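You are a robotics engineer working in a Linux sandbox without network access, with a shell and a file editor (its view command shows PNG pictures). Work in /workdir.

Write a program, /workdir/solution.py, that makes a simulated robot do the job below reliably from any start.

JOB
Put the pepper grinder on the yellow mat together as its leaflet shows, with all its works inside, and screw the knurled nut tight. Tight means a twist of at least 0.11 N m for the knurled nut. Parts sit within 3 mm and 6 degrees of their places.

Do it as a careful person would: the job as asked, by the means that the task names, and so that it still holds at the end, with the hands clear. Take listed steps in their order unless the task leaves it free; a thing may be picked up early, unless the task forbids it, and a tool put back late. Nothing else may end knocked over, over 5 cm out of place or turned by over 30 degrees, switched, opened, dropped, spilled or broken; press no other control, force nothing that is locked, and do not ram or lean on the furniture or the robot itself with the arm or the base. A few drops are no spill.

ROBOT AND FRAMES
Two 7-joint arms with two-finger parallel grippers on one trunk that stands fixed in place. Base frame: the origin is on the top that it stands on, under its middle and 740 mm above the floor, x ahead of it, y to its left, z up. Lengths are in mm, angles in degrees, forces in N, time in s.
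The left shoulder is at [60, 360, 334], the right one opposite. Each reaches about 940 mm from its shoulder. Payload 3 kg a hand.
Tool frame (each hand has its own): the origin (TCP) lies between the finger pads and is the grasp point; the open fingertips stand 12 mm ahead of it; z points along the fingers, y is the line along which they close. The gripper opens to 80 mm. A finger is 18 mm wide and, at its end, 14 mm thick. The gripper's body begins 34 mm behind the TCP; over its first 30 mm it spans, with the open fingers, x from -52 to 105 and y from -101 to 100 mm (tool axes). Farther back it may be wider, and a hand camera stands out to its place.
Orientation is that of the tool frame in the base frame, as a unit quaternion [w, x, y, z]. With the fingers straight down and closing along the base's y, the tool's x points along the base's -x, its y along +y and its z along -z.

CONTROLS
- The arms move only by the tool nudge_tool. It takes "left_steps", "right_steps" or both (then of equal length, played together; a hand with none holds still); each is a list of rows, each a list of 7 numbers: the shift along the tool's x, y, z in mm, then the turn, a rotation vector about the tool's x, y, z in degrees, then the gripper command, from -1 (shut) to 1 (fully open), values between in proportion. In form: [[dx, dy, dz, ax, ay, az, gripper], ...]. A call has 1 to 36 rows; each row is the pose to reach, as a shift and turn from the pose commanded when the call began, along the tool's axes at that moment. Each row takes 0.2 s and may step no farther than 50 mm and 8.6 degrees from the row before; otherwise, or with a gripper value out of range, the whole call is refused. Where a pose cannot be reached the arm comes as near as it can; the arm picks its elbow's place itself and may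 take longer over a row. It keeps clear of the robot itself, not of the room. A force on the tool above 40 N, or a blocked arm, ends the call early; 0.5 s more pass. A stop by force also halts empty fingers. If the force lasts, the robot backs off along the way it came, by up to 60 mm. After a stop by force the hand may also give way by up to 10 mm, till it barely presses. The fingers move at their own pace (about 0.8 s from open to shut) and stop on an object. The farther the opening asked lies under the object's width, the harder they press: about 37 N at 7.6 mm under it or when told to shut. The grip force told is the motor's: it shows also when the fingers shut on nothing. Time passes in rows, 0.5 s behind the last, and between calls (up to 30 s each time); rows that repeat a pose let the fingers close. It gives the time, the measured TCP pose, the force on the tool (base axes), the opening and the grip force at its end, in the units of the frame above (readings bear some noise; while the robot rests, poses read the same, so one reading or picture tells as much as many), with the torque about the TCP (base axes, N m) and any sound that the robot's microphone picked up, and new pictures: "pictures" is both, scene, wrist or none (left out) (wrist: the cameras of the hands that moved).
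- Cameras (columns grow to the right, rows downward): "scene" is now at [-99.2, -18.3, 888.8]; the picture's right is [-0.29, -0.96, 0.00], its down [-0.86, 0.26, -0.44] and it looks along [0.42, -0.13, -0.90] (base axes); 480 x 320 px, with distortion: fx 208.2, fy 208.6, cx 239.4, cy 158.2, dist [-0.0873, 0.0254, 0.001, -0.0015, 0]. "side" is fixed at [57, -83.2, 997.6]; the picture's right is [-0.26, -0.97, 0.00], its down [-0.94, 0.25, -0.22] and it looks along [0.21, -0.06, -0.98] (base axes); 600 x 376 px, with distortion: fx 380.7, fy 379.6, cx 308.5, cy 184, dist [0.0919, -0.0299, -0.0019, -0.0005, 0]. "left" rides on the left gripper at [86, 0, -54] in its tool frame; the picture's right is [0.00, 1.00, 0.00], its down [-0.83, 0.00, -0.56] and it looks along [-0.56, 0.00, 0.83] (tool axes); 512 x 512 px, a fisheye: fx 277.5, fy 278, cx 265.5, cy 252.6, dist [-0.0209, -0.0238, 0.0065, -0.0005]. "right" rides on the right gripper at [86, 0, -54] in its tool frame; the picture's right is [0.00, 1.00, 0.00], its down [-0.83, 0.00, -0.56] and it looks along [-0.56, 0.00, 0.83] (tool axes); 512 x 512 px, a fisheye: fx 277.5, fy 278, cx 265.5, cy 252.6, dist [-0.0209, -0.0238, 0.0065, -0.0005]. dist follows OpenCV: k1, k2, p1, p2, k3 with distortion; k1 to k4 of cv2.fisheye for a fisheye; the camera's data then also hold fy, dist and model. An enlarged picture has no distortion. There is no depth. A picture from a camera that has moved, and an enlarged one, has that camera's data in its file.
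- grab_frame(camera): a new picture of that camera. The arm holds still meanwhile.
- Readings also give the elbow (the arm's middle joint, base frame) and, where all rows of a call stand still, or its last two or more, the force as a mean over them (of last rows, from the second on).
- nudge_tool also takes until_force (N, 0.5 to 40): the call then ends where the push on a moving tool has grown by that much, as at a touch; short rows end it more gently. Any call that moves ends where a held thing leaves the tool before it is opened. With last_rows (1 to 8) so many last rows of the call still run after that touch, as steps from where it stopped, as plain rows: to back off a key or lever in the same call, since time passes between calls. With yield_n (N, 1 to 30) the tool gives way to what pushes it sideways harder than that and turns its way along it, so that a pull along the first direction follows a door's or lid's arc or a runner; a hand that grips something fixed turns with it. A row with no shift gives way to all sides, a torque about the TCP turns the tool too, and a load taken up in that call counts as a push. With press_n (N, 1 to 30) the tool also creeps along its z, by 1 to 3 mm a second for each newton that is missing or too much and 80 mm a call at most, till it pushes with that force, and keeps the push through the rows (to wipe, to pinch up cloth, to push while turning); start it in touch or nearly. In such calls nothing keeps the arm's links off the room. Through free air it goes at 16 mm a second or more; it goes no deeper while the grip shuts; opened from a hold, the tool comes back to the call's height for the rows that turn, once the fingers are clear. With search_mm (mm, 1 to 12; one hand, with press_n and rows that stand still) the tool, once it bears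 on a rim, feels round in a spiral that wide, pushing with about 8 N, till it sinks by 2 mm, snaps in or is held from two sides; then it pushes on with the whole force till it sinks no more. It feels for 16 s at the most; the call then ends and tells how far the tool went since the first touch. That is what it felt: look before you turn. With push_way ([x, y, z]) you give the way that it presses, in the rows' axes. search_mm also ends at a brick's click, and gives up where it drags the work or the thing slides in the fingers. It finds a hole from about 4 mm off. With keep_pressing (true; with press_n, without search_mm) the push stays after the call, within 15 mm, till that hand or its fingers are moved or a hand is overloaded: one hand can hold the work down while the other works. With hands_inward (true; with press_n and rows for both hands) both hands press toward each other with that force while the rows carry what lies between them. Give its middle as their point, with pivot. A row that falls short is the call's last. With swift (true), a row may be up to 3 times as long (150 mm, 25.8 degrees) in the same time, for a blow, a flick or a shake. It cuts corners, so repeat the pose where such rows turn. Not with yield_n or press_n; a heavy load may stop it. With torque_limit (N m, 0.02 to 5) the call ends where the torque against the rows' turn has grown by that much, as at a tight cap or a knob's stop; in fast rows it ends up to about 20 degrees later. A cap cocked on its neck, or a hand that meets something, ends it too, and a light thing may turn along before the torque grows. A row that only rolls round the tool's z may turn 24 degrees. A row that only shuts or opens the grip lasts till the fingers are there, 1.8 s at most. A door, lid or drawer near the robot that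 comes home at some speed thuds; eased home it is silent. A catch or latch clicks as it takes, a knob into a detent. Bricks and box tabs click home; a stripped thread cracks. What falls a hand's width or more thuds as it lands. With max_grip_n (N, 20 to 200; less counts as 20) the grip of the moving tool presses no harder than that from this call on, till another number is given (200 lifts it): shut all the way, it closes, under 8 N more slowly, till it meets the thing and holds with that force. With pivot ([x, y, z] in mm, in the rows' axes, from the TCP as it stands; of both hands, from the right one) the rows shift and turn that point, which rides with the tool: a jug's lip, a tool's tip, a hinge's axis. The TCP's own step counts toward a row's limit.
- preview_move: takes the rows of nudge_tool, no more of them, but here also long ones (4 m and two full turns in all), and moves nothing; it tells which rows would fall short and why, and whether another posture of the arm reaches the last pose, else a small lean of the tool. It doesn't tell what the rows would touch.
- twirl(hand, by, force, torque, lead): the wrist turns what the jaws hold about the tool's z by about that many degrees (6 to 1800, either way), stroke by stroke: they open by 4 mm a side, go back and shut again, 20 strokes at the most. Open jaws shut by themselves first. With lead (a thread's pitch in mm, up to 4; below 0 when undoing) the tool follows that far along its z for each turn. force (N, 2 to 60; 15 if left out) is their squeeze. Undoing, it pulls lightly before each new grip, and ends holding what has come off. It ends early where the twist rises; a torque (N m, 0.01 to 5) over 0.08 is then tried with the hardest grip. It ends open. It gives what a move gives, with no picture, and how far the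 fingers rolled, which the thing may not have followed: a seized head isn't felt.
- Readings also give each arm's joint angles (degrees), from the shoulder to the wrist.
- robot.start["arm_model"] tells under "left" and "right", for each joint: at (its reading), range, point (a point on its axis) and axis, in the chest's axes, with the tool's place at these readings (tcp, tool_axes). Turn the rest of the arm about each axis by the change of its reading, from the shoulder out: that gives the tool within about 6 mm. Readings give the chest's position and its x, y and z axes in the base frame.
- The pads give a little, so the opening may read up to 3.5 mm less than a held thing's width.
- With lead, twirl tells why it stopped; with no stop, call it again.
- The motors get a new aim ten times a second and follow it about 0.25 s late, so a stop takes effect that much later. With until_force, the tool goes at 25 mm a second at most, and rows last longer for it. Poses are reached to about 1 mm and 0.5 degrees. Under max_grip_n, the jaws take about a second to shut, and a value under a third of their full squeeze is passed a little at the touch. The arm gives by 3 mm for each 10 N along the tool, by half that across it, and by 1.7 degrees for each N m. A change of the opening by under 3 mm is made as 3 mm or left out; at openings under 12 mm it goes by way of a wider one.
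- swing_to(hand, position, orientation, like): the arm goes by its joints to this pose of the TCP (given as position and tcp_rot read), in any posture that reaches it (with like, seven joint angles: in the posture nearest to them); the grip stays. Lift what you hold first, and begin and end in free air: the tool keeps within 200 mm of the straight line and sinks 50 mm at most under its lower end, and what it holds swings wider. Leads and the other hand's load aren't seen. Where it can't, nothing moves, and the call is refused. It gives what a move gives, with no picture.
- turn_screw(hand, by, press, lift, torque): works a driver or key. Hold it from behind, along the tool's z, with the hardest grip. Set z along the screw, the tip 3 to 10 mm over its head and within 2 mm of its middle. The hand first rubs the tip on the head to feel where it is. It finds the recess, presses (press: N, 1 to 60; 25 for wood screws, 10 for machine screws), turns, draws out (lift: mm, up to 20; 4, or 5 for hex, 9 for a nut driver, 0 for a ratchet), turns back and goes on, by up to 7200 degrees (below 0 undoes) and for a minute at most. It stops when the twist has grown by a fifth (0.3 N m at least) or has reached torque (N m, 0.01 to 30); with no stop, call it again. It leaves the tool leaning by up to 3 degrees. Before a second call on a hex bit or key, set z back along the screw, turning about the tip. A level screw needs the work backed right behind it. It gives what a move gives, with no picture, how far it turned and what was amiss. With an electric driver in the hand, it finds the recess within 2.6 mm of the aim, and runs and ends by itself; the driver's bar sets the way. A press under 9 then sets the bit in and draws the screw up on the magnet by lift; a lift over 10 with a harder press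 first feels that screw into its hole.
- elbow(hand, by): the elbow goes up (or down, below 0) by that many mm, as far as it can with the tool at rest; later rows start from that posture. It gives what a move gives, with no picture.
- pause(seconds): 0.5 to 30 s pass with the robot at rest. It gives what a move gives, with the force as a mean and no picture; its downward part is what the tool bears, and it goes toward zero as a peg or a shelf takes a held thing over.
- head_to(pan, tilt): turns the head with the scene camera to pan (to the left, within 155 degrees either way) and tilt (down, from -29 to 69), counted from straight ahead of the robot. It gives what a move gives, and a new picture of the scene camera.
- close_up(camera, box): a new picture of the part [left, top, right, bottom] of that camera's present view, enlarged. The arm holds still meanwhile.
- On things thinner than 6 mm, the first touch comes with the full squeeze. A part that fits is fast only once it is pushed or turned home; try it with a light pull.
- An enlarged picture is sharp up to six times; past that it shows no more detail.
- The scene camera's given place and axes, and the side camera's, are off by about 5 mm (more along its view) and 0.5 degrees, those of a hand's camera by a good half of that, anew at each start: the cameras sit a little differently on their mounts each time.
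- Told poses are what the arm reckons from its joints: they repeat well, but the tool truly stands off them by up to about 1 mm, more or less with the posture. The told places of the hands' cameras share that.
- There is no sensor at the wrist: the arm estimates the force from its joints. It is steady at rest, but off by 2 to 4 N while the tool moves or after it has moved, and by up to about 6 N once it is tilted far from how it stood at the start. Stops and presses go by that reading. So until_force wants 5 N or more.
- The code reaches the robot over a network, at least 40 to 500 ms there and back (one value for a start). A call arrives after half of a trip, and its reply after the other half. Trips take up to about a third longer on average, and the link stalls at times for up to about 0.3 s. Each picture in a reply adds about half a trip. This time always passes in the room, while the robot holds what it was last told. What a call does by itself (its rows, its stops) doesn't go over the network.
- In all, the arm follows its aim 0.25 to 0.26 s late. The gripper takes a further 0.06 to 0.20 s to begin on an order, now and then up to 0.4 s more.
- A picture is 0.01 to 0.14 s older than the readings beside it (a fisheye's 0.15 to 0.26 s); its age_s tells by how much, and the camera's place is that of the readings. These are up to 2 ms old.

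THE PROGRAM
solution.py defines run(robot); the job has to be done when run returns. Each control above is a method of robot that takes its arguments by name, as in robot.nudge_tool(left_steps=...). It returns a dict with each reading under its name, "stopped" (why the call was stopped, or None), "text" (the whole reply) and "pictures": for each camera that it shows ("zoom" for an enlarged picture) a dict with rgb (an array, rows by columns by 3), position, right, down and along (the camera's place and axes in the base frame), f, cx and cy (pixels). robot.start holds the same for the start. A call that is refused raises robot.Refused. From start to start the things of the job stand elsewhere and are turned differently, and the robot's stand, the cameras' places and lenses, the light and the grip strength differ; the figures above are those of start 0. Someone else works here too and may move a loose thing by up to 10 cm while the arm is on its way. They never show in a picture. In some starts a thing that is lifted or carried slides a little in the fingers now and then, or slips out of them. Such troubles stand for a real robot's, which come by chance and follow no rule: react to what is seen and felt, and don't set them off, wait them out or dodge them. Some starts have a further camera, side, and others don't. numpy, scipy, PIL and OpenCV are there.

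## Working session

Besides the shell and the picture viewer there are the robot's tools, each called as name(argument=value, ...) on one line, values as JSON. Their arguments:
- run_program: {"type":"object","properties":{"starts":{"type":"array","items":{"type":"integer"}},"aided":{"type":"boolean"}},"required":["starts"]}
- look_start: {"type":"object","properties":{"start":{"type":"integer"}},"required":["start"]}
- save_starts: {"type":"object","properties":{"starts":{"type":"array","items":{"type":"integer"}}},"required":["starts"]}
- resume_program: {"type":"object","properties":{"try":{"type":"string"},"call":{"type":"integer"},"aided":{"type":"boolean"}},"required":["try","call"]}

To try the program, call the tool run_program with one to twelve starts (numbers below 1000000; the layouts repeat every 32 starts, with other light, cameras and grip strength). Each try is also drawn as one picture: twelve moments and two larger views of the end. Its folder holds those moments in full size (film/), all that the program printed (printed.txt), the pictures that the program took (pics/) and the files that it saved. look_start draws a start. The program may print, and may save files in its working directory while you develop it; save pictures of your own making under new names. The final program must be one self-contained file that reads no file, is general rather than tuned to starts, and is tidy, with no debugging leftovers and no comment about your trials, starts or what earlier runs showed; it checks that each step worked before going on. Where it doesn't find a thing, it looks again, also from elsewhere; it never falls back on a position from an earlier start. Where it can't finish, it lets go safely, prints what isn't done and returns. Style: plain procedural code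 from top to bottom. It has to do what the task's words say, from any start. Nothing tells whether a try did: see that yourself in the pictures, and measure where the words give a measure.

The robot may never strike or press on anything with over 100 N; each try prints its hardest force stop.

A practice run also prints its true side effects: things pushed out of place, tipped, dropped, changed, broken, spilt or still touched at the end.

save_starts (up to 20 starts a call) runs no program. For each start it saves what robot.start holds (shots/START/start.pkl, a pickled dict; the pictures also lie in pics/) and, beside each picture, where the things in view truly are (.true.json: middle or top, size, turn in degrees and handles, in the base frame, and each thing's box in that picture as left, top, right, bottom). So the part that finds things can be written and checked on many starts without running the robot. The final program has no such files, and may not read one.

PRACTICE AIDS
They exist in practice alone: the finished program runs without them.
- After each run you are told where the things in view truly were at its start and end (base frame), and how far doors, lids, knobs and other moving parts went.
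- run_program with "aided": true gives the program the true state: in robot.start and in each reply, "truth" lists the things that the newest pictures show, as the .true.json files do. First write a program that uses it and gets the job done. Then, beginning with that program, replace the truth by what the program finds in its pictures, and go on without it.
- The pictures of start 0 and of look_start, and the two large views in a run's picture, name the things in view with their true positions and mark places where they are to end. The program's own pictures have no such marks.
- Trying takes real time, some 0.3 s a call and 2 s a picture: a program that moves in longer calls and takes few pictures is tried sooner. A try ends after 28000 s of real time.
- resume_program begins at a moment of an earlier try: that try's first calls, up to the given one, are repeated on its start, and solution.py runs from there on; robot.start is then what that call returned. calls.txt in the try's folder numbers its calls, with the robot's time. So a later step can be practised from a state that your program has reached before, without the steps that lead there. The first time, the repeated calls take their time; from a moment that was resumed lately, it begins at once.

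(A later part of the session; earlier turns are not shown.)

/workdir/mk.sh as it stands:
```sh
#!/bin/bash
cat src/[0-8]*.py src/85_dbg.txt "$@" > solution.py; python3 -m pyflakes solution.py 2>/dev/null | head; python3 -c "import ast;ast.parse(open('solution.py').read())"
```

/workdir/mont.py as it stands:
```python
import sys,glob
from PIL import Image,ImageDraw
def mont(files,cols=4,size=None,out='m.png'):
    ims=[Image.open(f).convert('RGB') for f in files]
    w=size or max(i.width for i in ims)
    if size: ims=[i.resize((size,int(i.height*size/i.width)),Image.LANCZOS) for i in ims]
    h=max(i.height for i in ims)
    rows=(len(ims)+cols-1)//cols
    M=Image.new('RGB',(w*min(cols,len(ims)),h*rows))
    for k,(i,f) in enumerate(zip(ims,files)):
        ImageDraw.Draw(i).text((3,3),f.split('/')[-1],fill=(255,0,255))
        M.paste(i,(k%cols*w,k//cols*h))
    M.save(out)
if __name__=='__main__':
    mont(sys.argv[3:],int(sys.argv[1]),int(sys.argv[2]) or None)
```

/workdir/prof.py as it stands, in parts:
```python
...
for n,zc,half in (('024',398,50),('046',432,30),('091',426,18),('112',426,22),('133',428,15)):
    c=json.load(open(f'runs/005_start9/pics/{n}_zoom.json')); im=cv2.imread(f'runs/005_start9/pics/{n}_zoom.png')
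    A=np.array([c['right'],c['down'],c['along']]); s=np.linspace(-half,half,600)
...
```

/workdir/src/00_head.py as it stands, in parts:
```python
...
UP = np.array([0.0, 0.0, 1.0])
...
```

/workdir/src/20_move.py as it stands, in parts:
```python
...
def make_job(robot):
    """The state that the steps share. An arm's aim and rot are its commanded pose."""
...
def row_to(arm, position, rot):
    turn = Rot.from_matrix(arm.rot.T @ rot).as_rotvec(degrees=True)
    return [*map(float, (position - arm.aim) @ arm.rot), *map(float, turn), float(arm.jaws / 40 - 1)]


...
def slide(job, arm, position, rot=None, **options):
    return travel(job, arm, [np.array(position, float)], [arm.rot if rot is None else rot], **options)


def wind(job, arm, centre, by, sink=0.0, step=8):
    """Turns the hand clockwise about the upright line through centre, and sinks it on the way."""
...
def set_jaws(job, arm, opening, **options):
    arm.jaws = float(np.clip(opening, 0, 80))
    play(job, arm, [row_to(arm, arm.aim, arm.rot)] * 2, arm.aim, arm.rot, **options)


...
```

View /workdir/m.png

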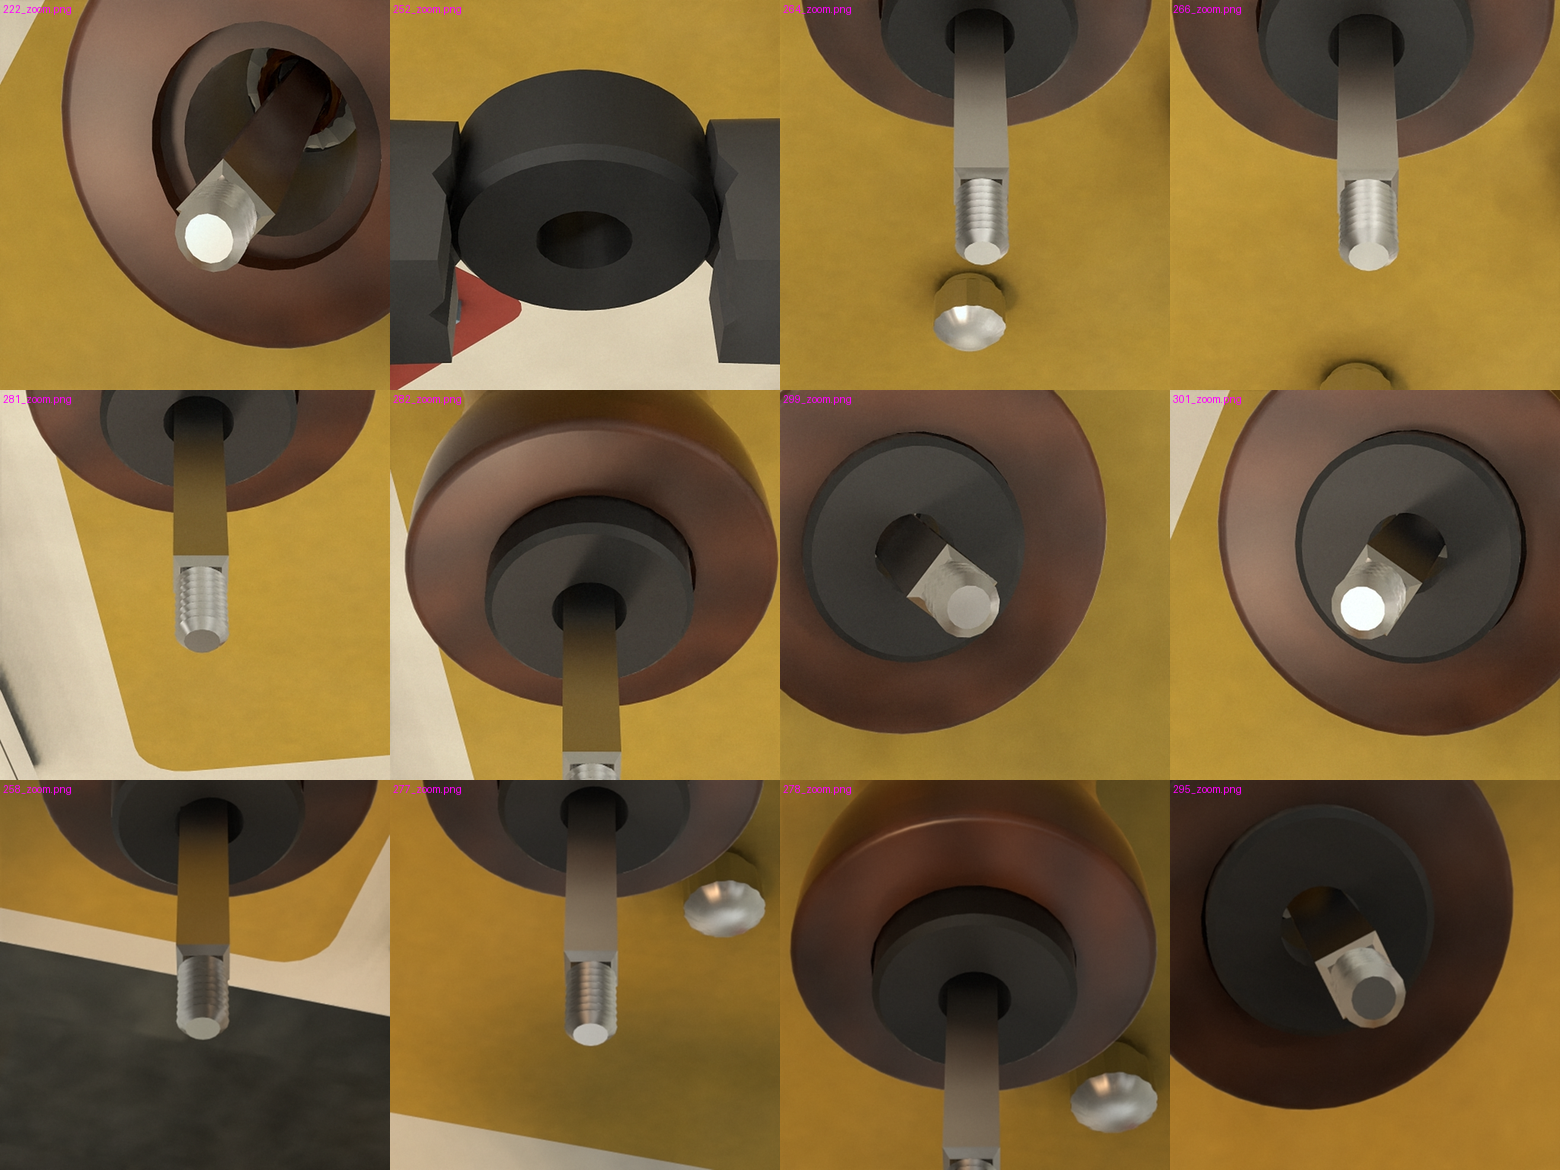

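```bash
cd /workdir && cat > /tmp/p.txt <<'E'
def _run(robot):
    job=make_job(robot); arm=job.arms['right']; arm.jaws=0.0
    robot.grab_frame(camera='right')
    print('OUT',arm.position,arm.force,arm.opening,RAW['head'])
    TRUTH.setdefault('nut',np.zeros(5)); RAW.setdefault('nut',{})
    set_jaws(job,arm,0)
    def look():
        robot.grab_frame(camera='right'); print('   xy head-spindle',TRUTH['head'][:3]-TRUTH['spindle'][:3],'bush',RAW.get('bush',{}).get('foot_top_z'),'body-sp',TRUTH['body'][:3]-TRUTH['spindle'][:3],arm.force)
    look()
    for k in range(7): slide(job,arm,arm.aim-1*UP,step=1)
    look()
    for k in range(7): slide(job,arm,arm.aim+1*UP,step=1)
    look()
    set_jaws(job,arm,70); look(); set_jaws(job,arm,0)
    for by in (-20,14,-14,6): wind(job,arm,arm.aim,by)
    look()
    set_jaws(job,arm,70); look()
E
./mk.sh /tmp/h65.txt /tmp/p.txt
```

```text
(no output)
```

resume_program(try="060_start65", call=269, aided=true)

```text
start 65: the program ran to its end; ended at 504 s after 29 calls; force stops 0; side effects: none; picture: runs/065_start65/film.png
truly, at the start (base frame, mm): grinder spindle middle [452.0, -218.0, 67.0], turned -98.0 degrees; grinding cone middle [160.0, -256.0, 9.0], turned -76.0 degrees; grinding ring middle [290.0, -124.0, 9.0], turned 81.0 degrees; grinder spring middle [419.0, -290.0, 10.0], turned 32.0 degrees; grinder body middle [172.0, -98.0, 43.0], turned 11.0 degrees; guide bush middle [435.0, -100.0, 6.0], turned -82.0 degrees; grinder head middle [336.0, -281.0, 18.0], turned -112.0 degrees; knurled nut middle [266.0, -192.0, 9.0], turned 31.0 degrees; leaflet middle [636.0, -200.0, 133.0], turned -88.0 degrees; cheese slate middle [425.0, 95.0, 7.0], turned -90.0 degrees; goat cheese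 box middle [425.0, 180.0, 14.0], turned -80.0 degrees; leaflet middle [634.0, 295.0, 133.0], turned -90.0 degrees; leaflet middle [951.0, 105.0, 133.0], turned 90.0 degrees
truly, at the end (base frame, mm): grinder spindle middle [453.0, -218.0, 67.0], turned -84.0 degrees; grinding cone middle [453.0, -218.0, 15.0], turned -179.0 degrees; grinding ring middle [452.0, -218.0, 15.0], turned 151.0 degrees; grinder spring middle [453.0, -218.0, 33.0], turned 107.0 degrees; grinder body middle [453.0, -218.0, 49.0], turned 64.0 degrees; guide bush middle [452.0, -218.0, 93.0], turned -89.0 degrees; grinder head middle [453.0, -218.0, 112.0], turned 6.0 degrees; knurled nut middle [266.0, -192.0, 9.0], turned 31.0 degrees; leaflet middle [636.0, -200.0, 133.0], turned -88.0 degrees; cheese slate middle [425.0, 95.0, 7.0], turned -90.0 degrees; gauze panel middle [346.0, 450.0, 48.0], turned -90.0 degrees; gauze panel middle [388.0, 450.0, 48.0], turned -90.0 degrees; gauze panel middle [304.0, 450.0, 48.0], turned -90.0 degrees; gauze panel middle [262.0, 450.0, 48.0], turned -90.0 degrees; cheese safe roof middle [290.0, 132.0, 16.0], turned -90.0 degrees; cheese safe frame middle [328.0, 295.0, 57.0], turned -90.0 degrees
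[1] OUT [ 453.4 -218.8  115.6] [ 0.4 -1.4 -0.5] 50.8 {'name': 'grinder head', 'centre': [453.0, -218.0, 113.0], 'size': [52.0, 52.0, 36.0], 'yaw': -8.0, 'tilt': 0, 'foot_top_
[29] calls 29 cpu 0.61147923
```

```bash
cd /workdir && cp old/final_v2.py solution.py; cut -c1-210 runs/065_start65/log.txt
```

```text
OUT [ 453.4 -218.8  115.6] [ 0.4 -1.4 -0.5] 50.8 {'name': 'grinder head', 'centre': [453.0, -218.0, 113.0], 'size': [52.0, 52.0, 36.0], 'yaw': -8.0, 'tilt': 0, 'foot_top_z': [95.0, 131.0]}
  [2] REL head 0 cone -1 nut 129 spindle -98 z 115.6 F -1 open 51 body 149 bush 355 ring 238 spring 261 [6.0, 92.0] tilt 0.0 0.0 [95.0, 131.0] [0.0, 17.0]
   xy head-spindle [ 0.  0. 46.] bush [87.0, 98.0] body-sp [ -1.   0. -18.] [ 0.5 -1.4 -0.9]
  [4] REL head 0 cone -1 nut 129 spindle -98 z 115.6 F 2 open 51 body 149 bush 355 ring 238 spring 261 [6.0, 92.0] tilt 0.0 0.0 [95.0, 131.0] [0.0, 17.0]
  [5] REL head 0 cone -1 nut 129 spindle -98 z 115.5 F 5 open 51 body 149 bush 355 ring 238 spring 261 [6.0, 92.0] tilt 0.0 0.0 [95.0, 131.0] [0.0, 17.0]
  [6] REL head 0 cone -1 nut 129 spindle -98 z 115.2 F 7 open 51 body 149 bush 355 ring 238 spring 261 [6.0, 92.0] tilt 0.0 0.0 [95.0, 131.0] [0.0, 17.0]
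  [7] REL head 0 cone -1 nut 129 spindle -98 z 115.0 F 7 open 51 body 149 bush 355 ring 238 spring 261 [6.0, 92.0] tilt 0.0 0.0 [94.0, 131.0] [0.0, 17.0]
  [8] REL head 0 cone -1 nut 129 spindle -98 z 114.3 F 9 open 51 body 149 bush 355 ring 238 spring 261 [6.0, 92.0] tilt 0.0 0.0 [94.0, 130.0] [0.0, 17.0]
  [9] REL head 0 cone -1 nut 129 spindle -98 z 114.3 F 10 open 51 body 149 bush 355 ring 238 spring 261 [6.0, 92.0] tilt 0.0 0.0 [94.0, 130.0] [0.0, 17.0]
  [10] REL head 0 cone -1 nut 129 spindle -98 z 114.2 F 13 open 51 body 149 bush 355 ring 238 spring 261 [6.0, 92.0] tilt 0.0 0.0 [94.0, 130.0] [0.0, 17.0]
   xy head-spindle [ 1.  0. 45.] bush [87.0, 98.0] body-sp [  0.   0. -18.] [-2.5 -1.8 12.8]
  [12] REL head 0 cone -1 nut 129 spindle -98 z 114.2 F 12 open 51 body 149 bush 355 ring 238 spring 261 [6.0, 92.0] tilt 0.0 0.0 [94.0, 130.0] [0.0, 17.0]
  [13] REL head 0 cone -1 nut 129 spindle -98 z 114.2 F 10 open 51 body 149 bush 355 ring 238 spring 261 [6.0, 92.0] tilt 0.0 0.0 [94.0, 130.0] [0.0, 17.0]
  [14] REL head 0 cone -1 nut 129 spindle -98 z 114.2 F 7 open 51 body 149 bush 355 ring 238 spring 261 [6.0, 92.0] tilt 0.0 0.0 [94.0, 130.0] [0.0, 17.0]
  [15] REL head 0 cone -1 nut 129 spindle -98 z 114.3 F 5 open 51 body 149 bush 355 ring 238 spring 261 [6.0, 92.0] tilt 0.0 0.0 [94.0, 130.0] [0.0, 17.0]
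  [16] REL head 0 cone -1 nut 129 spindle -98 z 114.6 F -0 open 51 body 149 bush 355 ring 238 spring 261 [6.0, 92.0] tilt 0.0 0.0 [94.0, 130.0] [0.0, 17.0]
  [17] REL head 0 cone -1 nut 129 spindle -98 z 114.5 F 0 open 51 body 149 bush 355 ring 238 spring 261 [6.0, 92.0] tilt 0.0 0.0 [94.0, 130.0] [0.0, 17.0]
  [18] REL head 0 cone -1 nut 129 spindle -98 z 115.6 F -1 open 51 body 149 bush 355 ring 238 spring 261 [6.0, 92.0] tilt 0.0 0.0 [95.0, 131.0] [0.0, 17.0]
   xy head-spindle [ 0. -1. 46.] bush [88.0, 99.0] body-sp [  0.   0. -18.] [ 0.2 -1.3 -0.7]
  [20] REL head 0 cone -1 nut 129 spindle -98 z 115.6 F -0 open 70 body 149 bush 355 ring 238 spring 261 [6.0, 92.0] tilt 0.0 0.0 [94.0, 130.0] [0.0, 17.0]
   xy head-spindle [ 0. -1. 45.] bush [87.0, 98.0] body-sp [  0.   0. -18.] [ 0.2 -1.2 -0.1]
  [22] REL head 0 cone -1 nut 129 spindle -98 z 115.5 F -0 open 51 body 149 bush 355 ring 238 spring 261 [6.0, 92.0] tilt 0.0 0.0 [94.0, 130.0] [0.0, 17.0]
  [23] REL head 6 cone -5 nut 115 spindle -84 z 115.9 F 0 open 51 body 148 bush 1 ring 235 spring 191 [6.0, 92.0] tilt 0.0 0.0 [94.0, 130.0] [0.0, 17.0]
  [24] REL head -7 cone -5 nut 116 spindle -85 z 115.9 F 0 open 51 body 148 bush 348 ring 235 spring 191 [6.0, 92.0] tilt 0.0 0.0 [94.0, 130.0] [0.0, 17.0]
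  [25] REL head 6 cone -5 nut 115 spindle -84 z 116.0 F 2 open 51 body 148 bush 1 ring 235 spring 191 [6.0, 92.0] tilt 0.0 0.0 [94.0, 130.0] [0.0, 17.0]
  [26] REL head 0 cone -5 nut 115 spindle -84 z 115.8 F 1 open 51 body 148 bush 355 ring 235 spring 191 [6.0, 92.0] tilt 0.0 0.0 [94.0, 130.0] [0.0, 17.0]
   xy head-spindle [ 0.  0. 45.] bush [87.0, 98.0] body-sp [  0.   0. -18.] [ 2.5 -1.5  1.1]
  [28] REL head 0 cone -5 nut 115 spindle -84 z 115.8 F 1 open 70 body 148 bush 355 ring 235 spring 191 [6.0, 92.0] tilt 0.0 0.0 [94.0, 130.0] [0.0, 17.0]
   xy head-spindle [ 0.  0. 45.] bush [87.0, 98.0] body-sp [  0.   0. -18.] [ 2.3 -1.2  0.6]
calls 29 cpu 0.61147923
```

```bash
cd /workdir && ls runs/060_start71/pics | grep png | sort -n | sed 's/_zoom.png//; s/_right.png/R/' | tr '\n' ' '; echo; cat runs/060_start71/printed.txt; grep -h "DBG insert" runs/0[3-5]*/log.txt | awk '{print $3,$4,$5}' | sort | uniq -c; grep -h "is_seated head" runs/0[3-5]*/log.txt | sed 's/.*is_seated//' | cut -c1-150 | tail -40
```

```text
000_left.png 000R 000_scene.png 000_side.png 008R 012R 013 014 015 016 017 018 019 020 021 026R 027 028 029 030 031 032 033 034 035 040 047 053 060 067 074 081 088 098R 099 100 102 103 104 105 106 107 108 112R 113 114 115 116 117 118 119 120 121 126 132 137 143 149 155 161 166R 167 168 169 170 171 172 173 174 175 178R 180 181 182 183 184 185 186 187 188 192 198 203 209 215 220 226 232 238 243 251R 252 253 254 255 257 258 259 260 261 264R 265 266 267 268 269 270 271 272 273 278 283 288 294 299 305 310 316 322 327 335R 336 337 338 339 340 341 342 343 344 347R 348 349 350 351 352 353 354 355 356 361 366 371 377 382 387 393 398 405 410 412 413 424 425 431 437 442 444 445 457 458 463 469 474 477 478 489 490 495 501 507 509 510 521 522 528 534 539 541 542 553 555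 573 574 579 585 591 593 594 605 606 611 620R 621 622 623 624 625 626 627 628 629 632R 633 634 635 636 637 638 639 640 641 645 651 656 664R 665 666 667 668 669 670 671 672 673 676R 677 678 679 680 681 682 683 684 685 689 694 700 705 710 718R 719 720 721 722 723 724 725 726 727 730R 732 733 734 735 736 737 738 739 740 744 749 754 759 765 771 775 783R 784 785 786 787 788 789 790 791 792 795R 796 797 798 799 800 801 802 803 804 809 814 819 824 829 835 841 843 844 854 863 872 882 891 900 909 919 922 939 961 979 1001 1018 1041 
Looking round again: the cone slipped out of the fingers.
Looking round again: the cone is not where it was.
Looking round again: the toppled cone has been turned.
Looking round again: the toppled cone has been turned.
Looking round again: the nut slipped out of the fingers.
Looking round again: the toppled nut has been turned.
Looking round again: the nut slipped out of the fingers.
Looking round again: the toppled nut has been turned.
The pepper grinder is put together and its nut is tight.
      1 (-1.2, 0, -3)
      1 (0, -1.2, -6)
    173 (0, 0, 0)
      1 (0, 1.2, 6)
      1 (1.2, 0, 3)
 head [ 429.85 -273.4    91.16   -0.13   -0.1   -69.  ] d [-0.02 -0.15 -0.64 -0.13 -0.1  -0.23] found [0.8] T [ 430. -274.  110.  110.    0.]
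 head [ 450.87 -218.81   91.58   -0.04   -0.04   -8.12] d [-0.24  0.13 -0.55 -0.04 -0.04  0.24] found [0.84] T [ 451. -218.  110.  -97.    0.]
 head [ 402.82 -233.13   91.56    0.     -0.18   21.64] d [-0.14  0.18 -0.39  0.   -0.18  0.07] found [0.88] T [ 403. -233.  110.   22.    0.]
 head [ 453.28 -219.65   91.65   -0.37    0.17   -4.01] d [-0.21  0.18 -0.39 -0.37  0.17  0.41] found [0.85] T [ 454. -219.  110.  -94.    0.]
 head [ 414.33 -249.34   91.43   -0.24    0.04  -12.94] d [-0.08  0.17 -0.54 -0.24  0.04  0.18] found [0.83] T [ 414. -249.  110. -103.    0.]
 head [ 411.43 -536.45   91.38   -0.05    0.04   75.93] d [-0.01  0.28 -0.49 -0.05  0.04  0.03] found [0.87] T [ 412. -537.  110.   76.    0.]
 head [ 414.65 -248.32   91.64   -0.17    0.14  -15.16] d [ 0.1   0.14 -0.36 -0.17  0.14  0.02] found [0.87] T [ 415. -248.  110. -106.    0.]
 head [ 434.28 -150.27   91.5     0.16    0.12   -0.51] d [-0.15  0.13 -0.32  0.16  0.12 -0.09] found [0.88] T [ 434. -150.  110.   -2.    0.]
 head [ 349.29 -643.91   91.26    0.04   -0.19  133.08] d [-0.11  0.13 -0.55  0.04 -0.19  0.07] found [0.86] T [ 349. -644.  110.  -48.    0.]
 head [ 466.78 -200.41   91.74    0.16   -0.02   72.02] d [ 0.08 -0.1  -0.3   0.16 -0.02 -0.02] found [0.89] T [ 467. -200.  110.   73.    0.]
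 head [417.94 -69.06  94.51   0.    -0.28  44.83] d [ 0.13  0.07  2.57  0.   -0.28 -1.1 ] found [0.84] T [418. -69. 113.  40.   1.]
 head [245.28 -41.15  91.35   0.17  -0.02  51.89] d [-0.26 -0.14 -0.59  0.17 -0.02  0.18] found [0.88] T [246. -41. 110.  53.   0.]
 head [ 402.84 -117.96   90.79   -0.55   -0.07  -22.61] d [ 0.24  0.39 -0.96 -0.55 -0.07  0.75] found [0.82] T [ 402. -117.  110. -111.    0.]
 head [ 424.44 -231.86   94.21    0.1     0.29   19.52] d [ 0.23 -0.17  2.06  0.1   0.29 -0.51] found [0.93] T [ 425. -231.  112.   19.    0.]
 head [ 434.98 -318.19   91.33   -0.2     0.17    0.6 ] d [-0.28 -0.21 -0.57 -0.2   0.17  0.1 ] found [0.91] T [ 435. -318.  110.  180.    0.]
 head [ 454.4  -233.07   91.36   -0.06    0.02  -18.02] d [-0.07 -0.02 -0.62 -0.06  0.02 -0.05] found [0.83] T [ 455. -233.  110.  162.    0.]
 head [ 441.44 -198.83   92.46   -0.45    0.24   44.09] d [ 0.21  0.28  0.59 -0.45  0.24  0.24] found [0.83] T [ 441. -198.  111. -136.    1.]
 head [ 337.18 -125.25   91.26   -0.46    0.1    38.77] d [-0.09  0.25 -0.62 -0.46  0.1  -0.29] found [0.85] T [ 337. -125.  110.  126.    0.]
 head [ 434.97 -290.62   91.24   -0.05   -0.12  -73.35] d [-0.09  0.31 -0.54 -0.05 -0.12 -0.38] found [0.85] T [ 436. -291.  110. -163.    0.]
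 head [ 452.5  -217.35   91.77    0.13    0.07   -6.72] d [-0.21  0.28 -0.32  0.13  0.07  0.01] found [0.88] T [ 453. -217.  110.   -6.    0.]
 head [ 402.08 -231.74   91.71   -0.01   -0.02   19.84] d [-0.35  0.16 -0.35 -0.01 -0.02  0.18] found [0.89] T [ 402. -232.  110.   20.    0.]
 head [453.42 -82.39  91.92   0.07   0.13  11.33] d [-0.18  0.01 -0.25  0.07  0.13  0.04] found [0.89] T [454. -82. 110.  12.   0.]
 head [ 413.35 -531.38   91.56    0.04    0.34  -27.71] d [ 0.26  0.06 -0.37  0.04  0.34 -0.21] found [0.77] T [ 413. -531.  110.   63.    0.]
 head [ 437.04 -452.07   91.47    0.1    -0.22    3.76] d [-0.22 -0.12 -0.57  0.1  -0.22  0.12] found [0.88] T [ 437. -452.  110.    4.    0.]
 head [ 435.76 -451.59   91.48   -0.02   -0.13    3.83] d [-0.16  0.22 -0.45 -0.02 -0.13  0.36] found [0.87] T [ 436. -451.  110.  -86.    0.]
```

```bash
cd /workdir && for n in cone ring spring body bush; do echo -n "$n: "; grep -h "is_seated $n" runs/0[2-5]*/log.txt | sed -E 's/.* d \[ *([-0-9.e]+) +([-0-9.e]+) +([-0-9.e]+).*found \[([0-9.]+).*/\3(\4)/' | tr '\n' ' '; echo; done; echo; grep -h "DBG insert" runs/0[2-5]*/log.txt | awk '{d=$9-$7; printf "%.0f/%.1f ", $9, d} END {print ""}'; grep -n "DBG insert" runs/041_start7/log.txt | cut -c1-140; echo; for s in 16 17 18 19 20 21; do :; done; python - <<'E'
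import glob,os,re
# count threading attempts: runs of (zoom, zoom+2, zoom+3) triples
for d in sorted(glob.glob('runs/05[67]_*')+glob.glob('runs/060_*')):
    L=[l.split() for l in open(d+'/calls.txt')]
    s=''.join(l[3][0] for l in L)
    print(d,[(m.start()+1,len(m.group(1))//9) for m in re.finditer(r'cncc((?:nnnnncncc)+)',s)])
E
```

```text
cone: -0.03(0.5) 0.69(0.43) -0.12(0.41) 0.51(0.5) 0.14(0.57) 0.24(0.6) -0.(0.53) 0.56(0.52) 0.24(0.55) 0.36(0.56) -0.32(0.59) 0.3(0.55) 0.68(0.49) 0.72(0.45) -0.2(0.5) 0.05(0.55) 0.16(0.51) 0.18(0.5) 0.55(0.48) 0.56(0.55) 0.66(0.42) 0.25(0.59) 0.46(0.48) 0.3(0.54) 0.38(0.51) 0.83(0.53) 0.18(0.5) 0.64(0.54) -0.05(0.46) 0.39(0.51) 0.88(0.42) 0.4(0.51) 0.42(0.51) 0.93(0.54) 0.95(0.44) -0.52(0.09) -0.24(0.61) 0.38(0.55) 0.16(0.1) 0.8(0.49) 0.35(0.55) -0.04(0.59) 0.47(0.53) 0.52(0.58) 
ring: -0.53(0.68) -0.28(0.78) -1.01(0.65) -0.5(0.82) -0.01(0.8) -0.03(0.83) -0.74(0.62) -0.5(0.78) 0.02(0.8) -0.43(0.73) 0.08(0.81) -0.08(0.84) -0.18(0.7) 0.55(0.78) -0.55(0.8) -0.81(0.82) -0.4(0.85) -0.28(0.78) -0.22(0.67) -0.4(0.81) -0.01(0.86) 0.32(0.65) 0.45(0.77) -0.06(0.74) -0.57(0.8) -0.38(0.78) -0.24(0.84) 0.43(0.75) -0.28(0.62) -0.54(0.79) -0.25(0.88) 0.63(0.77) -0.13(0.81) 0.02(0.87) 0.24(0.72) -0.27(0.8) -0.4(0.84) -0.87(0.7) -0.87(0.71) 
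spring: 0.16(0.74) 0.58(0.71) 0.29(0.66) 0.85(0.78) 0.1(0.67) 0.65(0.73) 0.29(0.72) -0.02(0.75) -0.3(0.7) 1.12(0.75) 0.7(0.7) 0.3(0.7) 0.73(0.75) 0.78(0.74) 0.23(0.74) 0.89(0.67) 0.98(0.65) 1.01(0.67) 0.3(0.72) 0.16(0.78) 0.68(0.68) -0.12(0.71) 0.23(0.7) 0.05(0.64) 0.98(0.79) -0.04(0.72) 0.57(0.71) 0.91(0.68) -0.17(0.77) 1.07(0.72) -0.54(0.68) 0.92(0.63) -0.75(0.7) 0.99(0.71) 1.6(0.13) 0.14(0.67) -0.33(0.31) 0.91(0.3) 0.81(0.65) 0.75(0.71) 
body: -0.71(0.86) -0.3(0.92) -0.49(0.87) -0.52(0.85) -0.31(0.86) -0.65(0.8) -0.51(0.82) -0.98(0.77) 0.28(0.84) -0.35(0.84) -0.31(0.89) -0.61(0.88) -0.26(0.89) -0.08(0.89) -1.(0.89) -0.41(0.81) 0.23(0.85) -0.03(0.88) -0.53(0.86) -0.35(0.86) -0.(0.87) -0.45(0.81) -0.11(0.83) -0.44(0.84) -0.46(0.86) -0.34(0.79) -0.61(0.88) -1.06(0.74) -0.06(0.9) 0.06(0.85) 0.01(0.88) -0.43(0.9) -0.21(0.9) -0.29(0.83) -0.47(0.89) 
bush: -0.56(0.48) -0.11(0.51) -0.34(0.56) -0.18(0.57) -0.73(0.61) -1.1(0.58) -0.06(0.65) -0.59(0.4) -0.58(0.65) -0.16(0.55) -0.98(0.51) -0.24(0.55) -0.01(0.57) -0.98(0.52) -0.29(0.56) -0.15(0.62) -0.26(0.76) -0.45(0.57) -0.55(0.62) -0.61(0.59) -0.15(0.57) -0.41(0.47) -0.91(0.6) -0.67(0.54) -0.1(0.53) -0.33(0.51) -0.23(0.47) -0.27(0.55) -0.23(0.58) -0.43(0.53) 0.38(0.72) -0.39(0.6) -0.44(0.61) 

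92/0.0 45/-0.3 46/-0.5 116/-0.1 44/0.9 42/-0.3 45/0.4 46/0.6 51/0.3 49/-0.2 46/0.1 94/-0.3 117/0.2 44/0.2 42/0.3 48/0.1 46/0.0 46/0.5 47/0.4 117/-0.0 44/-0.3 42/-0.2 48/-0.0 93/0.0 46/0.4 117/0.3 44/0.3 42/-0.1 92/-0.2 46/0.3 94/-0.6 117/0.3 44/0.2 42/-0.2 93/-0.2 46/-0.0 48/0.3 119/-0.3 44/0.6 42/-0.2 45/0.3 46/0.3 45/-0.1 46/0.1 49/-0.2 116/-0.3 44/-0.2 42/-0.0 91/-0.2 46/-0.7 47/-0.3 117/0.1 44/0.1 42/0.1 101/0.0 46/-0.2 47/-0.1 118/-0.4 44/0.6 42/0.4 49/0.2 48/-0.1 48/-0.3 116/0.1 44/0.7 42/-0.8 89/0.2 46/0.1 47/-0.7 101/-0.2 47/0.3 47/-0.1 118/0.6 44/-0.3 42/0.0 101/-0.1 49/0.1 48/-0.0 116/0.1 44/0.4 42/0.1 101/0.7 46/0.0 47/-0.7 116/0.4 44/-0.3 42/0.1 44/-0.4 50/-0.2 52/-0.0 117/0.0 101/-0.1 46/0.5 47/-0.3 116/0.4 44/0.7 42/0.3 50/0.1 48/0.6 48/0.2 117/0.2 44/0.3 42/0.2 45/0.3 50/0.2 50/41.4 50/-0.5 117/0.1 44/0.2 42/-0.1 89/-0.2 46/-0.2 48/0.1 48/-0.4 116/-0.3 44/-0.2 42/-0.1 45/-0.3 47/0.6 44/-0.1 116/0.1 44/-0.4 42/2.9 42/3.1 42/24.3 42/2.7 42/2.6 42/2.2 47/0.4 45/0.4 47/-0.4 116/0.2 44/0.3 42/0.2 117/0.2 46/0.1 45/0.2 49/-0.2 47/0.3 90/-0.1 116/-0.0 44/0.7 42/-0.2 48/-0.1 100/0.4 50/0.2 128/-0.4 44/0.4 42/2.1 45/-0.3 46/0.2 47/-0.0 121/-0.2 44/-0.6 42/0.3 50/0.2 47/0.1 102/0.1 117/0.4 44/-0.1 42/-0.0 90/-0.3 46/-0.4 51/-0.6 121/-0.0 44/-0.4 42/0.5 47/0.1 47/-0.2 50/-0.1 117/0.3 44/0.2 42/0.6 90/0.4 48/-0.2 47/-0.2 117/-0.5 44/-0.1 42/0.2 100/-0.4 47/-0.5 45/0.0 118/0.2 44/0.4 42/0.5 48/0.1 90/-0.5 48/0.1 117/-0.4 44/0.1 42/-0.4 45/-0.3 47/0.2 48/-0.1 117/0.1 44/0.4 42/-0.3 45/-0.4 52/0.0 50/-0.2 96/0.2 46/0.4 47/0.1 116/0.4 44/0.1 42/0.2 116/0.4 45/0.2 48/-0.4 47/-0.0 47/0.3 46/0.0 90/-0.1 47/-0.2 46/0.0 45/-0.4 128/0.5 44/-0.3 42/0.4 47/0.0 45/-0.0 45/-0.3 128/-0.2 44/0.3 42/0.2 
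59:DBG insert (0, 0, 0) depth 45.57251881114118 of 45.29999951469706 [ 0.  -1.4 -0.9]
69:DBG insert (0, 0, 0) depth 46.934316780070986 of 47.49999798020177 [-0.3 -1.4  0.2]
79:DBG insert (0, 0, 0) depth 44.6248266157118 of 44.499999663364406 [ 1.3 -0.4  0.7]
102:DBG insert (0, 0, 0) depth 116.07127879391334 of 116.20000000000002 [-1.1 -1.3  0.6]
112:DBG insert (0, 0, 0) depth 44.858759653071814 of 44.49999933602477 [-1.5 -0.2  1.5]
138:DBG insert (0, 0, 0) depth 39.3501259365306 of 42.29999999999998 [-1.5 -0.9  1.2]
145:DBG insert (0, 0, 0) depth 39.178447696477775 of 42.29999999999998 [-1.6  0.7  0.6]
152:DBG insert (1.2, 0, 3) depth 17.957408220172454 of 42.29999999999998 [-1.4 -0.8  0.5]
159:DBG insert (-1.2, 0, -3) depth 39.56370055059534 of 42.29999999999998 [-1.1  0.1  2. ]
166:DBG insert (0, 1.2, 6) depth 39.69039330979105 of 42.29999999999998 [-0.5 -1.5  1.3]
173:DBG insert (0, -1.2, -6) depth 40.11029909761008 of 42.29999999999998 [0.5 0.9 2.8]

runs/056_start16 []
runs/056_start17 []
runs/056_start18 []
runs/056_start19 []
runs/056_start20 []
runs/056_start21 []
runs/057_start22 []
runs/057_start23 []
runs/057_start24 []
runs/057_start25 []
runs/057_start26 []
runs/057_start27 [(166, 5), (351, 1)]
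runs/057_start28 [(240, 4)]
runs/057_start29 []
runs/057_start30 []
runs/057_start31 []
runs/060_start64 []
runs/060_start65 [(189, 3)]
runs/060_start66 []
runs/060_start67 [(181, 2)]
runs/060_start68 []
runs/060_start69 []
runs/060_start70 []
runs/060_start71 []
runs/060_start72 []
runs/060_start73 []
```

```bash
cd /workdir && python - <<'E'
import glob,os,re
from mont import mont
files=[]
for d,call in (('057_start27',166),('057_start27',351),('057_start28',240),('060_start67',181)):
    L=[l.split() for l in open(f'runs/{d}/calls.txt')]
    z=sorted([f for f in glob.glob(f'runs/{d}/pics/*.png') if not os.path.basename(f).startswith('000')],key=lambda f:int(os.path.basename(f).split('_')[0]))
    shots=[int(l[0]) for l in L if l[3] in('close_up','grab_frame')]
    k=shots.index(call); print(d,len(z),len(shots),[ (l[0],round(float(l[1])-float(p[1]),1)) for p,l in zip(L[call+2:call+60],L[call+3:call+61]) if l[3]=='nudge_tool'])
    files+=[z[k+1],z[k+2],z[k+4]]
files+=['runs/060_start71/pics/%d_zoom.png'%n for n in (594,605,606)]
mont(files,6,260)
E
grep -h "look_at_spindle" runs/041_start7/log.txt runs/049_start12/log.txt | tail -40 | sed 's/.*\] fit//' | cut -c1-140 | awk 'NR%1==0' | tail -24
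```

```text
057_start27 136 136 [('170', 3.6), ('171', 1.2), ('172', 2.6), ('173', 2.1), ('174', 3.2), ('176', 2.6), ('179', 3.6), ('180', 1.2), ('181', 2.6), ('182', 1.8), ('183', 3.3), ('185', 2.6), ('188', 3.5), ('189', 1.2), ('190', 2.7), ('191', 2.1), ('192', 3.2), ('194', 2.6), ('197', 3.5), ('198', 1.2), ('199', 2.4), ('200', 2.2), ('201', 3.1), ('203', 2.5), ('206', 3.5), ('207', 1.3), ('208', 2.5), ('209', 1.9), ('210', 3.1), ('212', 2.5), ('215', 3.7), ('216', 1.2), ('217', 5.3), ('218', 1.5), ('219', 1.9), ('220', 2.1), ('223', 2.9), ('224', 1.2), ('227', 3.0)]
057_start27 136 136 [('355', 3.4), ('356', 1.2), ('357', 4.9), ('358', 3.0), ('359', 3.1), ('361', 2.5), ('364', 4.3), ('365', 1.2), ('366', 4.7), ('367', 1.5), ('368', 1.8), ('369', 2.0), ('372', 2.8), ('373', 1.1), ('376', 3.2), ('379', 6.9), ('381', 2.2), ('384', 7.3), ('386', 3.2), ('389', 7.4), ('391', 3.3), ('394', 7.3), ('396', 10.1), ('399', 6.8), ('401', 1.4), ('402', 2.8), ('403', 2.2), ('404', 1.7), ('405', 2.0), ('409', 4.0), ('410', 1.1), ('412', 2.7)]
057_start28 198 198 [('244', 3.0), ('245', 1.0), ('246', 7.7), ('247', 5.7), ('248', 2.9), ('250', 2.3), ('253', 3.1), ('254', 1.0), ('255', 8.0), ('256', 5.9), ('257', 3.0), ('259', 2.2), ('262', 3.2), ('263', 1.0), ('264', 7.9), ('265', 5.9), ('266', 3.1), ('268', 2.3), ('271', 3.2), ('272', 1.0), ('273', 7.9), ('274', 5.9), ('275', 3.1), ('277', 2.2), ('280', 3.2), ('281', 1.1), ('282', 7.9), ('283', 1.5), ('284', 2.6), ('285', 1.9), ('288', 2.7), ('289', 0.9), ('292', 2.5), ('295', 6.6), ('297', 1.1), ('298', 2.5), ('299', 1.5), ('300', 1.5), ('301', 1.7)]
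060_start67 225 225 [('185', 2.9), ('186', 0.9), ('187', 2.1), ('188', 1.8), ('189', 2.7), ('191', 2.0), ('194', 2.8), ('195', 0.9), ('196', 2.2), ('197', 1.8), ('198', 2.7), ('200', 2.1), ('203', 2.9), ('204', 0.9), ('205', 4.7), ('206', 1.2), ('207', 1.6), ('208', 1.7), ('211', 2.6), ('212', 0.7), ('215', 2.3), ('218', 6.5), ('220', 0.8), ('221', 2.4), ('222', 1.8), ('223', 1.3), ('224', 1.8), ('228', 2.6), ('229', 0.7), ('231', 2.1), ('234', 2.7), ('235', 0.9), ('236', 7.7), ('237', 1.2), ('238', 2.6), ('239', 1.7), ('242', 2.6)]
 43 look_at_spindle spindle [416.94 -69.02   0.36  -0.01   0.01  44.96] d [ 0.65  0.75  0.06 -0.01  0.01  0.25] found [0.85 0.86] T [417. -6
 44 look_at_spindle spindle [416.85 -68.97   0.35  -0.    -0.    45.11] d [-0.09  0.05  0.05 -0.   -0.    0.15] found [0.87] T [417. -69.  6
 51 look_at_spindle spindle [417.5  -69.3    0.69  -0.02  -0.01  44.83] d [ 0.45  0.    0.39 -0.02 -0.01 -0.28] found [0.73 0.63] T [417. -6
 53 look_at_spindle spindle [417.64 -69.29   0.61  -0.02  -0.01  44.89] d [ 0.14  0.02  0.31 -0.02 -0.01  0.06] found [0.76 0.72] T [417. -6
 55 look_at_spindle spindle [417.56 -69.19   0.53  -0.01  -0.01  44.93] d [-0.08  0.1   0.23 -0.01 -0.01  0.03] found [0.75 0.71] T [417. -6
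 57 look_at_spindle spindle [417.71 -69.1    0.03  -0.    -0.01  44.97] d [ 0.14  0.08 -0.27 -0.   -0.01  0.04] found [0.74 0.68] T [417. -6
 59 look_at_spindle spindle [417.27 -69.29   0.4   -0.02  -0.02  44.32] d [-0.43 -0.18  0.1  -0.02 -0.02 -0.64] found [0.71 0.73] T [417. -6
 61 look_at_spindle spindle [418.12 -69.01   0.25  -0.    -0.01  45.92] d [ 0.84  0.28 -0.05 -0.   -0.01  1.6 ] found [0.75 0.67] T [418. -6
 63 look_at_spindle spindle [417.81 -69.13   0.24   0.    -0.    45.93] d [-0.31 -0.11 -0.06  0.   -0.    0.01] found [0.44] T [418. -69.  6
 70 look_at_spindle spindle [418.1  -69.44  -0.1    0.     0.    44.91] d [ 0.29 -0.31 -0.4   0.    0.   -1.02] found [0.47 0.52] T [418. -6
 7 look_at_spindle spindle [ 424.24 -231.54   -0.33    0.01    0.09   20.46] d [-0.29  0.55 -0.63  0.01  0.09  0.01] found [0.86 0.78] T [ 4
 9 look_at_spindle spindle [ 424.13 -231.63    0.61   -0.      0.     20.07] d [-0.1  -0.09  0.31 -0.    0.   -0.39] found [0.9] T [ 424. -2
 13 look_at_spindle spindle [ 423.95 -231.51    0.02    0.05    0.14   17.82] d [-0.18  0.12 -0.28  0.05  0.14 -2.25] found [0.67 0.62] T [ 
 15 look_at_spindle spindle [ 424.12 -231.95    0.61    0.     -0.     18.95] d [ 0.16 -0.44  0.31  0.   -0.    1.13] found [0.87] T [ 424. 
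 19 look_at_spindle spindle [ 424.4  -231.84    0.08    0.01    0.04   20.23] d [ 0.28  0.11 -0.22  0.01  0.04  1.28] found [0.86 0.81] T [ 
 21 look_at_spindle spindle [ 424.16 -231.78    0.62   -0.01   -0.     20.14] d [-0.25  0.06  0.32 -0.01 -0.   -0.09] found [0.91] T [ 424. 
 25 look_at_spindle spindle [ 424.14 -231.53    0.68    0.07    0.16   20.69] d [-0.02  0.25  0.38  0.07  0.16  0.55] found [0.61 0.52] T [ 
 27 look_at_spindle spindle [ 423.91 -231.56    0.76   -0.01   -0.     20.21] d [-0.22 -0.03  0.46 -0.01 -0.   -0.48] found [0.84] T [ 424. 
 31 look_at_spindle spindle [ 424.39 -232.05    0.53   -0.      0.01   19.81] d [ 0.48 -0.48  0.23 -0.    0.01 -0.4 ] found [0.72 0.59] T [ 
 33 look_at_spindle spindle [ 424.9  -232.15    1.02    0.01    0.01   20.58] d [ 0.51 -0.1   0.72  0.01  0.01  0.77] found [0.92 0.89] T [ 
 34 look_at_spindle spindle [ 424.04 -232.13    0.7    -0.01   -0.01   20.  ] d [-0.87  0.02  0.4  -0.01 -0.01 -0.57] found [0.88] T [ 424. 
 38 look_at_spindle spindle [ 424.47 -232.14    0.38   -0.01    0.01   19.98] d [ 0.43 -0.    0.08 -0.01  0.01 -0.02] found [0.7  0.64] T [ 
 40 look_at_spindle spindle [ 424.21 -231.69    0.45   -0.     -0.     20.03] d [-0.26  0.44  0.15 -0.   -0.    0.04] found [0.45] T [ 424. 
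 49 look_at_spindle spindle [ 424.51 -231.85    0.26    0.01   -0.     19.55] d [ 0.3  -0.16 -0.04  0.01 -0.   -0.48] found [0.49 0.48] T [ 
```

View /workdir/m.png

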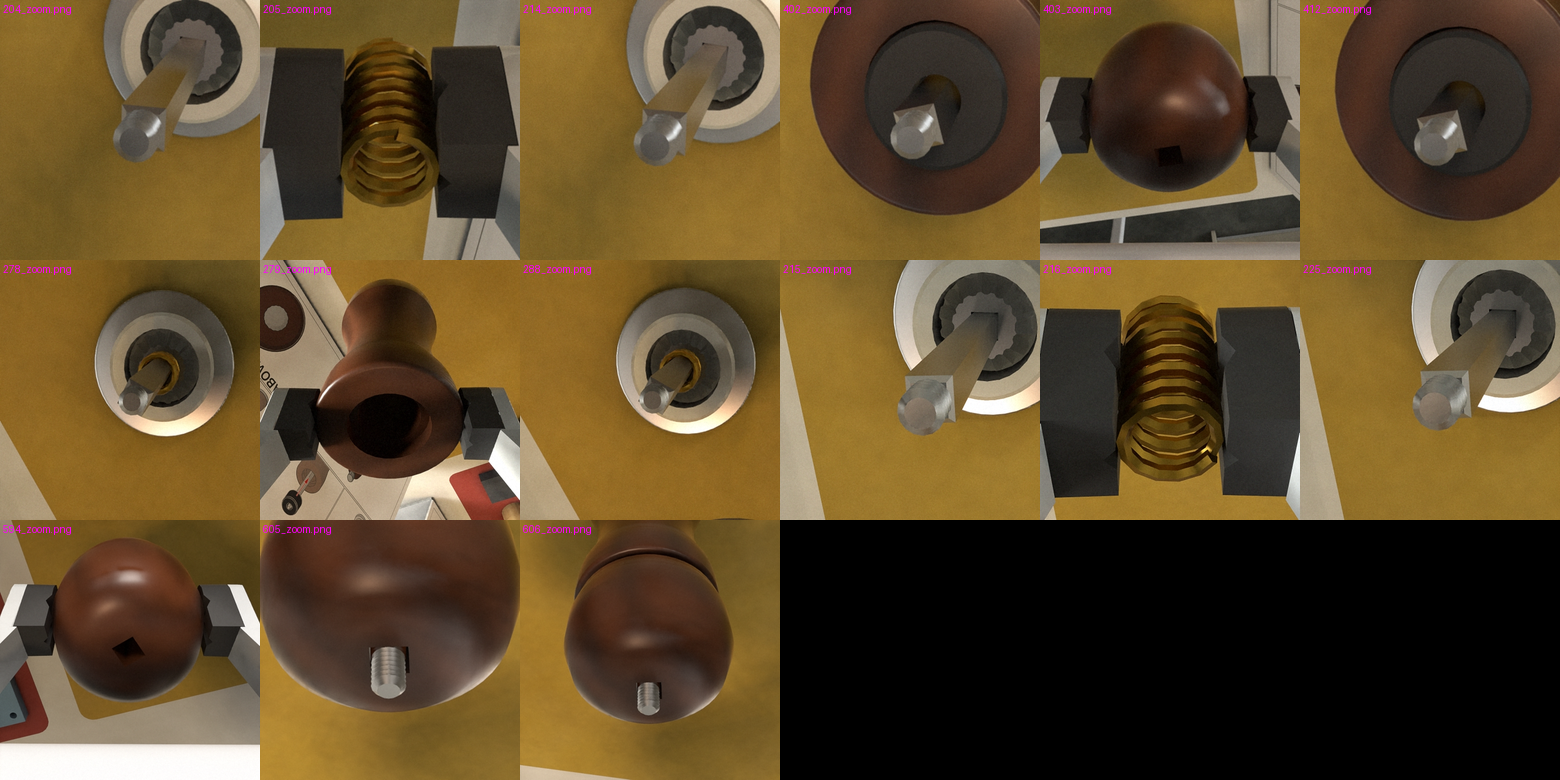

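```bash
cd /workdir && sed -n 189,228p runs/060_start65/calls.txt | awk '{printf "%s:%.1f:%s ", $1,$2-p, substr($4,1,1); p=$2} END {print ""}'; cat > /tmp/p.txt <<'E'
def _run(robot):
    job=make_job(robot); arm=job.arms['right']; arm.jaws=0.0
    print('OUT',robot.start['text'][:300])
    def look():
        robot.grab_frame(camera='right'); print('   ',arm.position,arm.force,'tool z',arm.rot[:,2],{n:((TRUTH[n][:2]-TRUTH['spindle'][:2]).tolist(),RAW[n]['foot_top_z'],RAW[n]['tilt']) for n in ('body','ring','cone','spring','spindle') if n in TRUTH})
    look()
    for k in range(8): _play(job,arm,[row_to(arm,arm.aim-UP,arm.rot)],arm.aim-UP,arm.rot); look()
    arm.jaws=70; _play(job,arm,[row_to(arm,arm.aim,arm.rot)]*2,arm.aim,arm.rot); look()
E
./mk.sh /tmp/h65.txt /tmp/p.txt
```

```text
189:336.1:c 190:2.2:n 191:0.3:c 192:1.0:c 193:3.7:n 194:1.0:n 195:2.5:n 196:1.9:n 197:3.5:n 198:0.2:c 199:2.2:n 200:0.3:c 201:1.1:c 202:3.6:n 203:1.1:n 204:2.5:n 205:1.9:n 206:3.5:n 207:0.2:c 208:2.3:n 209:0.3:c 210:1.1:c 211:3.6:n 212:1.0:n 213:2.6:n 214:1.9:n 215:3.5:n 216:0.2:c 217:2.3:n 218:0.2:c 219:1.1:c 220:3.7:n 221:1.1:n 222:4.7:n 223:1.3:n 224:1.5:n 225:2.2:n 226:2.1:s 227:0.2:p 228:2.7:n 
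```

resume_program(try="057_start28", call=246, aided=true)

```text
start 28: the program ran to its end; ended at 483 s after 19 calls; force stops 0; side effects: none; picture: runs/066_start28/film.png
truly, at the start (base frame, mm): grinder spindle middle [291.0, -266.0, 67.0], turned -86.0 degrees; grinding cone middle [184.0, -300.0, 9.0], turned -137.0 degrees; grinding ring middle [181.0, -620.0, 9.0], turned 139.0 degrees; grinder spring middle [300.0, -428.0, 10.0], turned 121.0 degrees; grinder body middle [364.0, -415.0, 43.0], turned 131.0 degrees; guide bush middle [335.0, -544.0, 6.0], turned -110.0 degrees; grinder head middle [363.0, -188.0, 18.0], turned -88.0 degrees; knurled nut middle [467.0, -264.0, 9.0], turned 156.0 degrees; cheese slate middle [425.0, -105.0, 7.0], turned -90.0 degrees; goat cheese box middle [425.0, -20.0, 14.0], turned -80.0 degrees; leaflet middle [634.0, -400.0, 133.0], turned -90.0 degrees; leaflet middle [634.0, 95.0, 133.0], turned -90.0 degrees; cheese safe roof middle [290.0, -68.0, 16.0], turned -90.0 degrees; cheese safe frame middle [328.0, 95.0, 57.0], turned -90.0 degrees
truly, at the end (base frame, mm): grinder spindle middle [431.0, -545.0, 67.0], turned -145.0 degrees; grinding cone middle [431.0, -545.0, 15.0], turned 125.0 degrees; grinding ring middle [431.0, -544.0, 15.0], turned -102.0 degrees; grinder spring middle [431.0, -545.0, 33.0], turned -176.0 degrees; grinder body middle [431.0, -544.0, 49.0], turned -146.0 degrees; guide bush middle [335.0, -544.0, 6.0], turned -110.0 degrees; grinder head middle [363.0, -188.0, 18.0], turned -88.0 degrees; knurled nut middle [467.0, -264.0, 9.0], turned 156.0 degrees; leaflet middle [634.0, -400.0, 133.0], turned -90.0 degrees; gauze panel middle [346.0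, 250.0, 48.0], turned -90.0 degrees; gauze panel middle [388.0, 250.0, 48.0], turned -90.0 degrees; gauze panel middle [304.0, 250.0, 48.0], turned -90.0 degrees; gauze panel middle [262.0, 250.0, 48.0], turned -90.0 degrees; panel holder middle [325.0, 250.0, 9.0], turned -90.0 degrees
[0] OUT time_s: 470.9
left_position: [350.1, 360.2, 420.1]
left_tcp_rot: [-0.002, -0.001, 1.0, 0.001]
left_ft_force: [0.8, -0.2, 0.8]
left_wrist_torque: [0.0, 0.05, -0.04]
le
[19] calls 19 cpu 0.689694703
```

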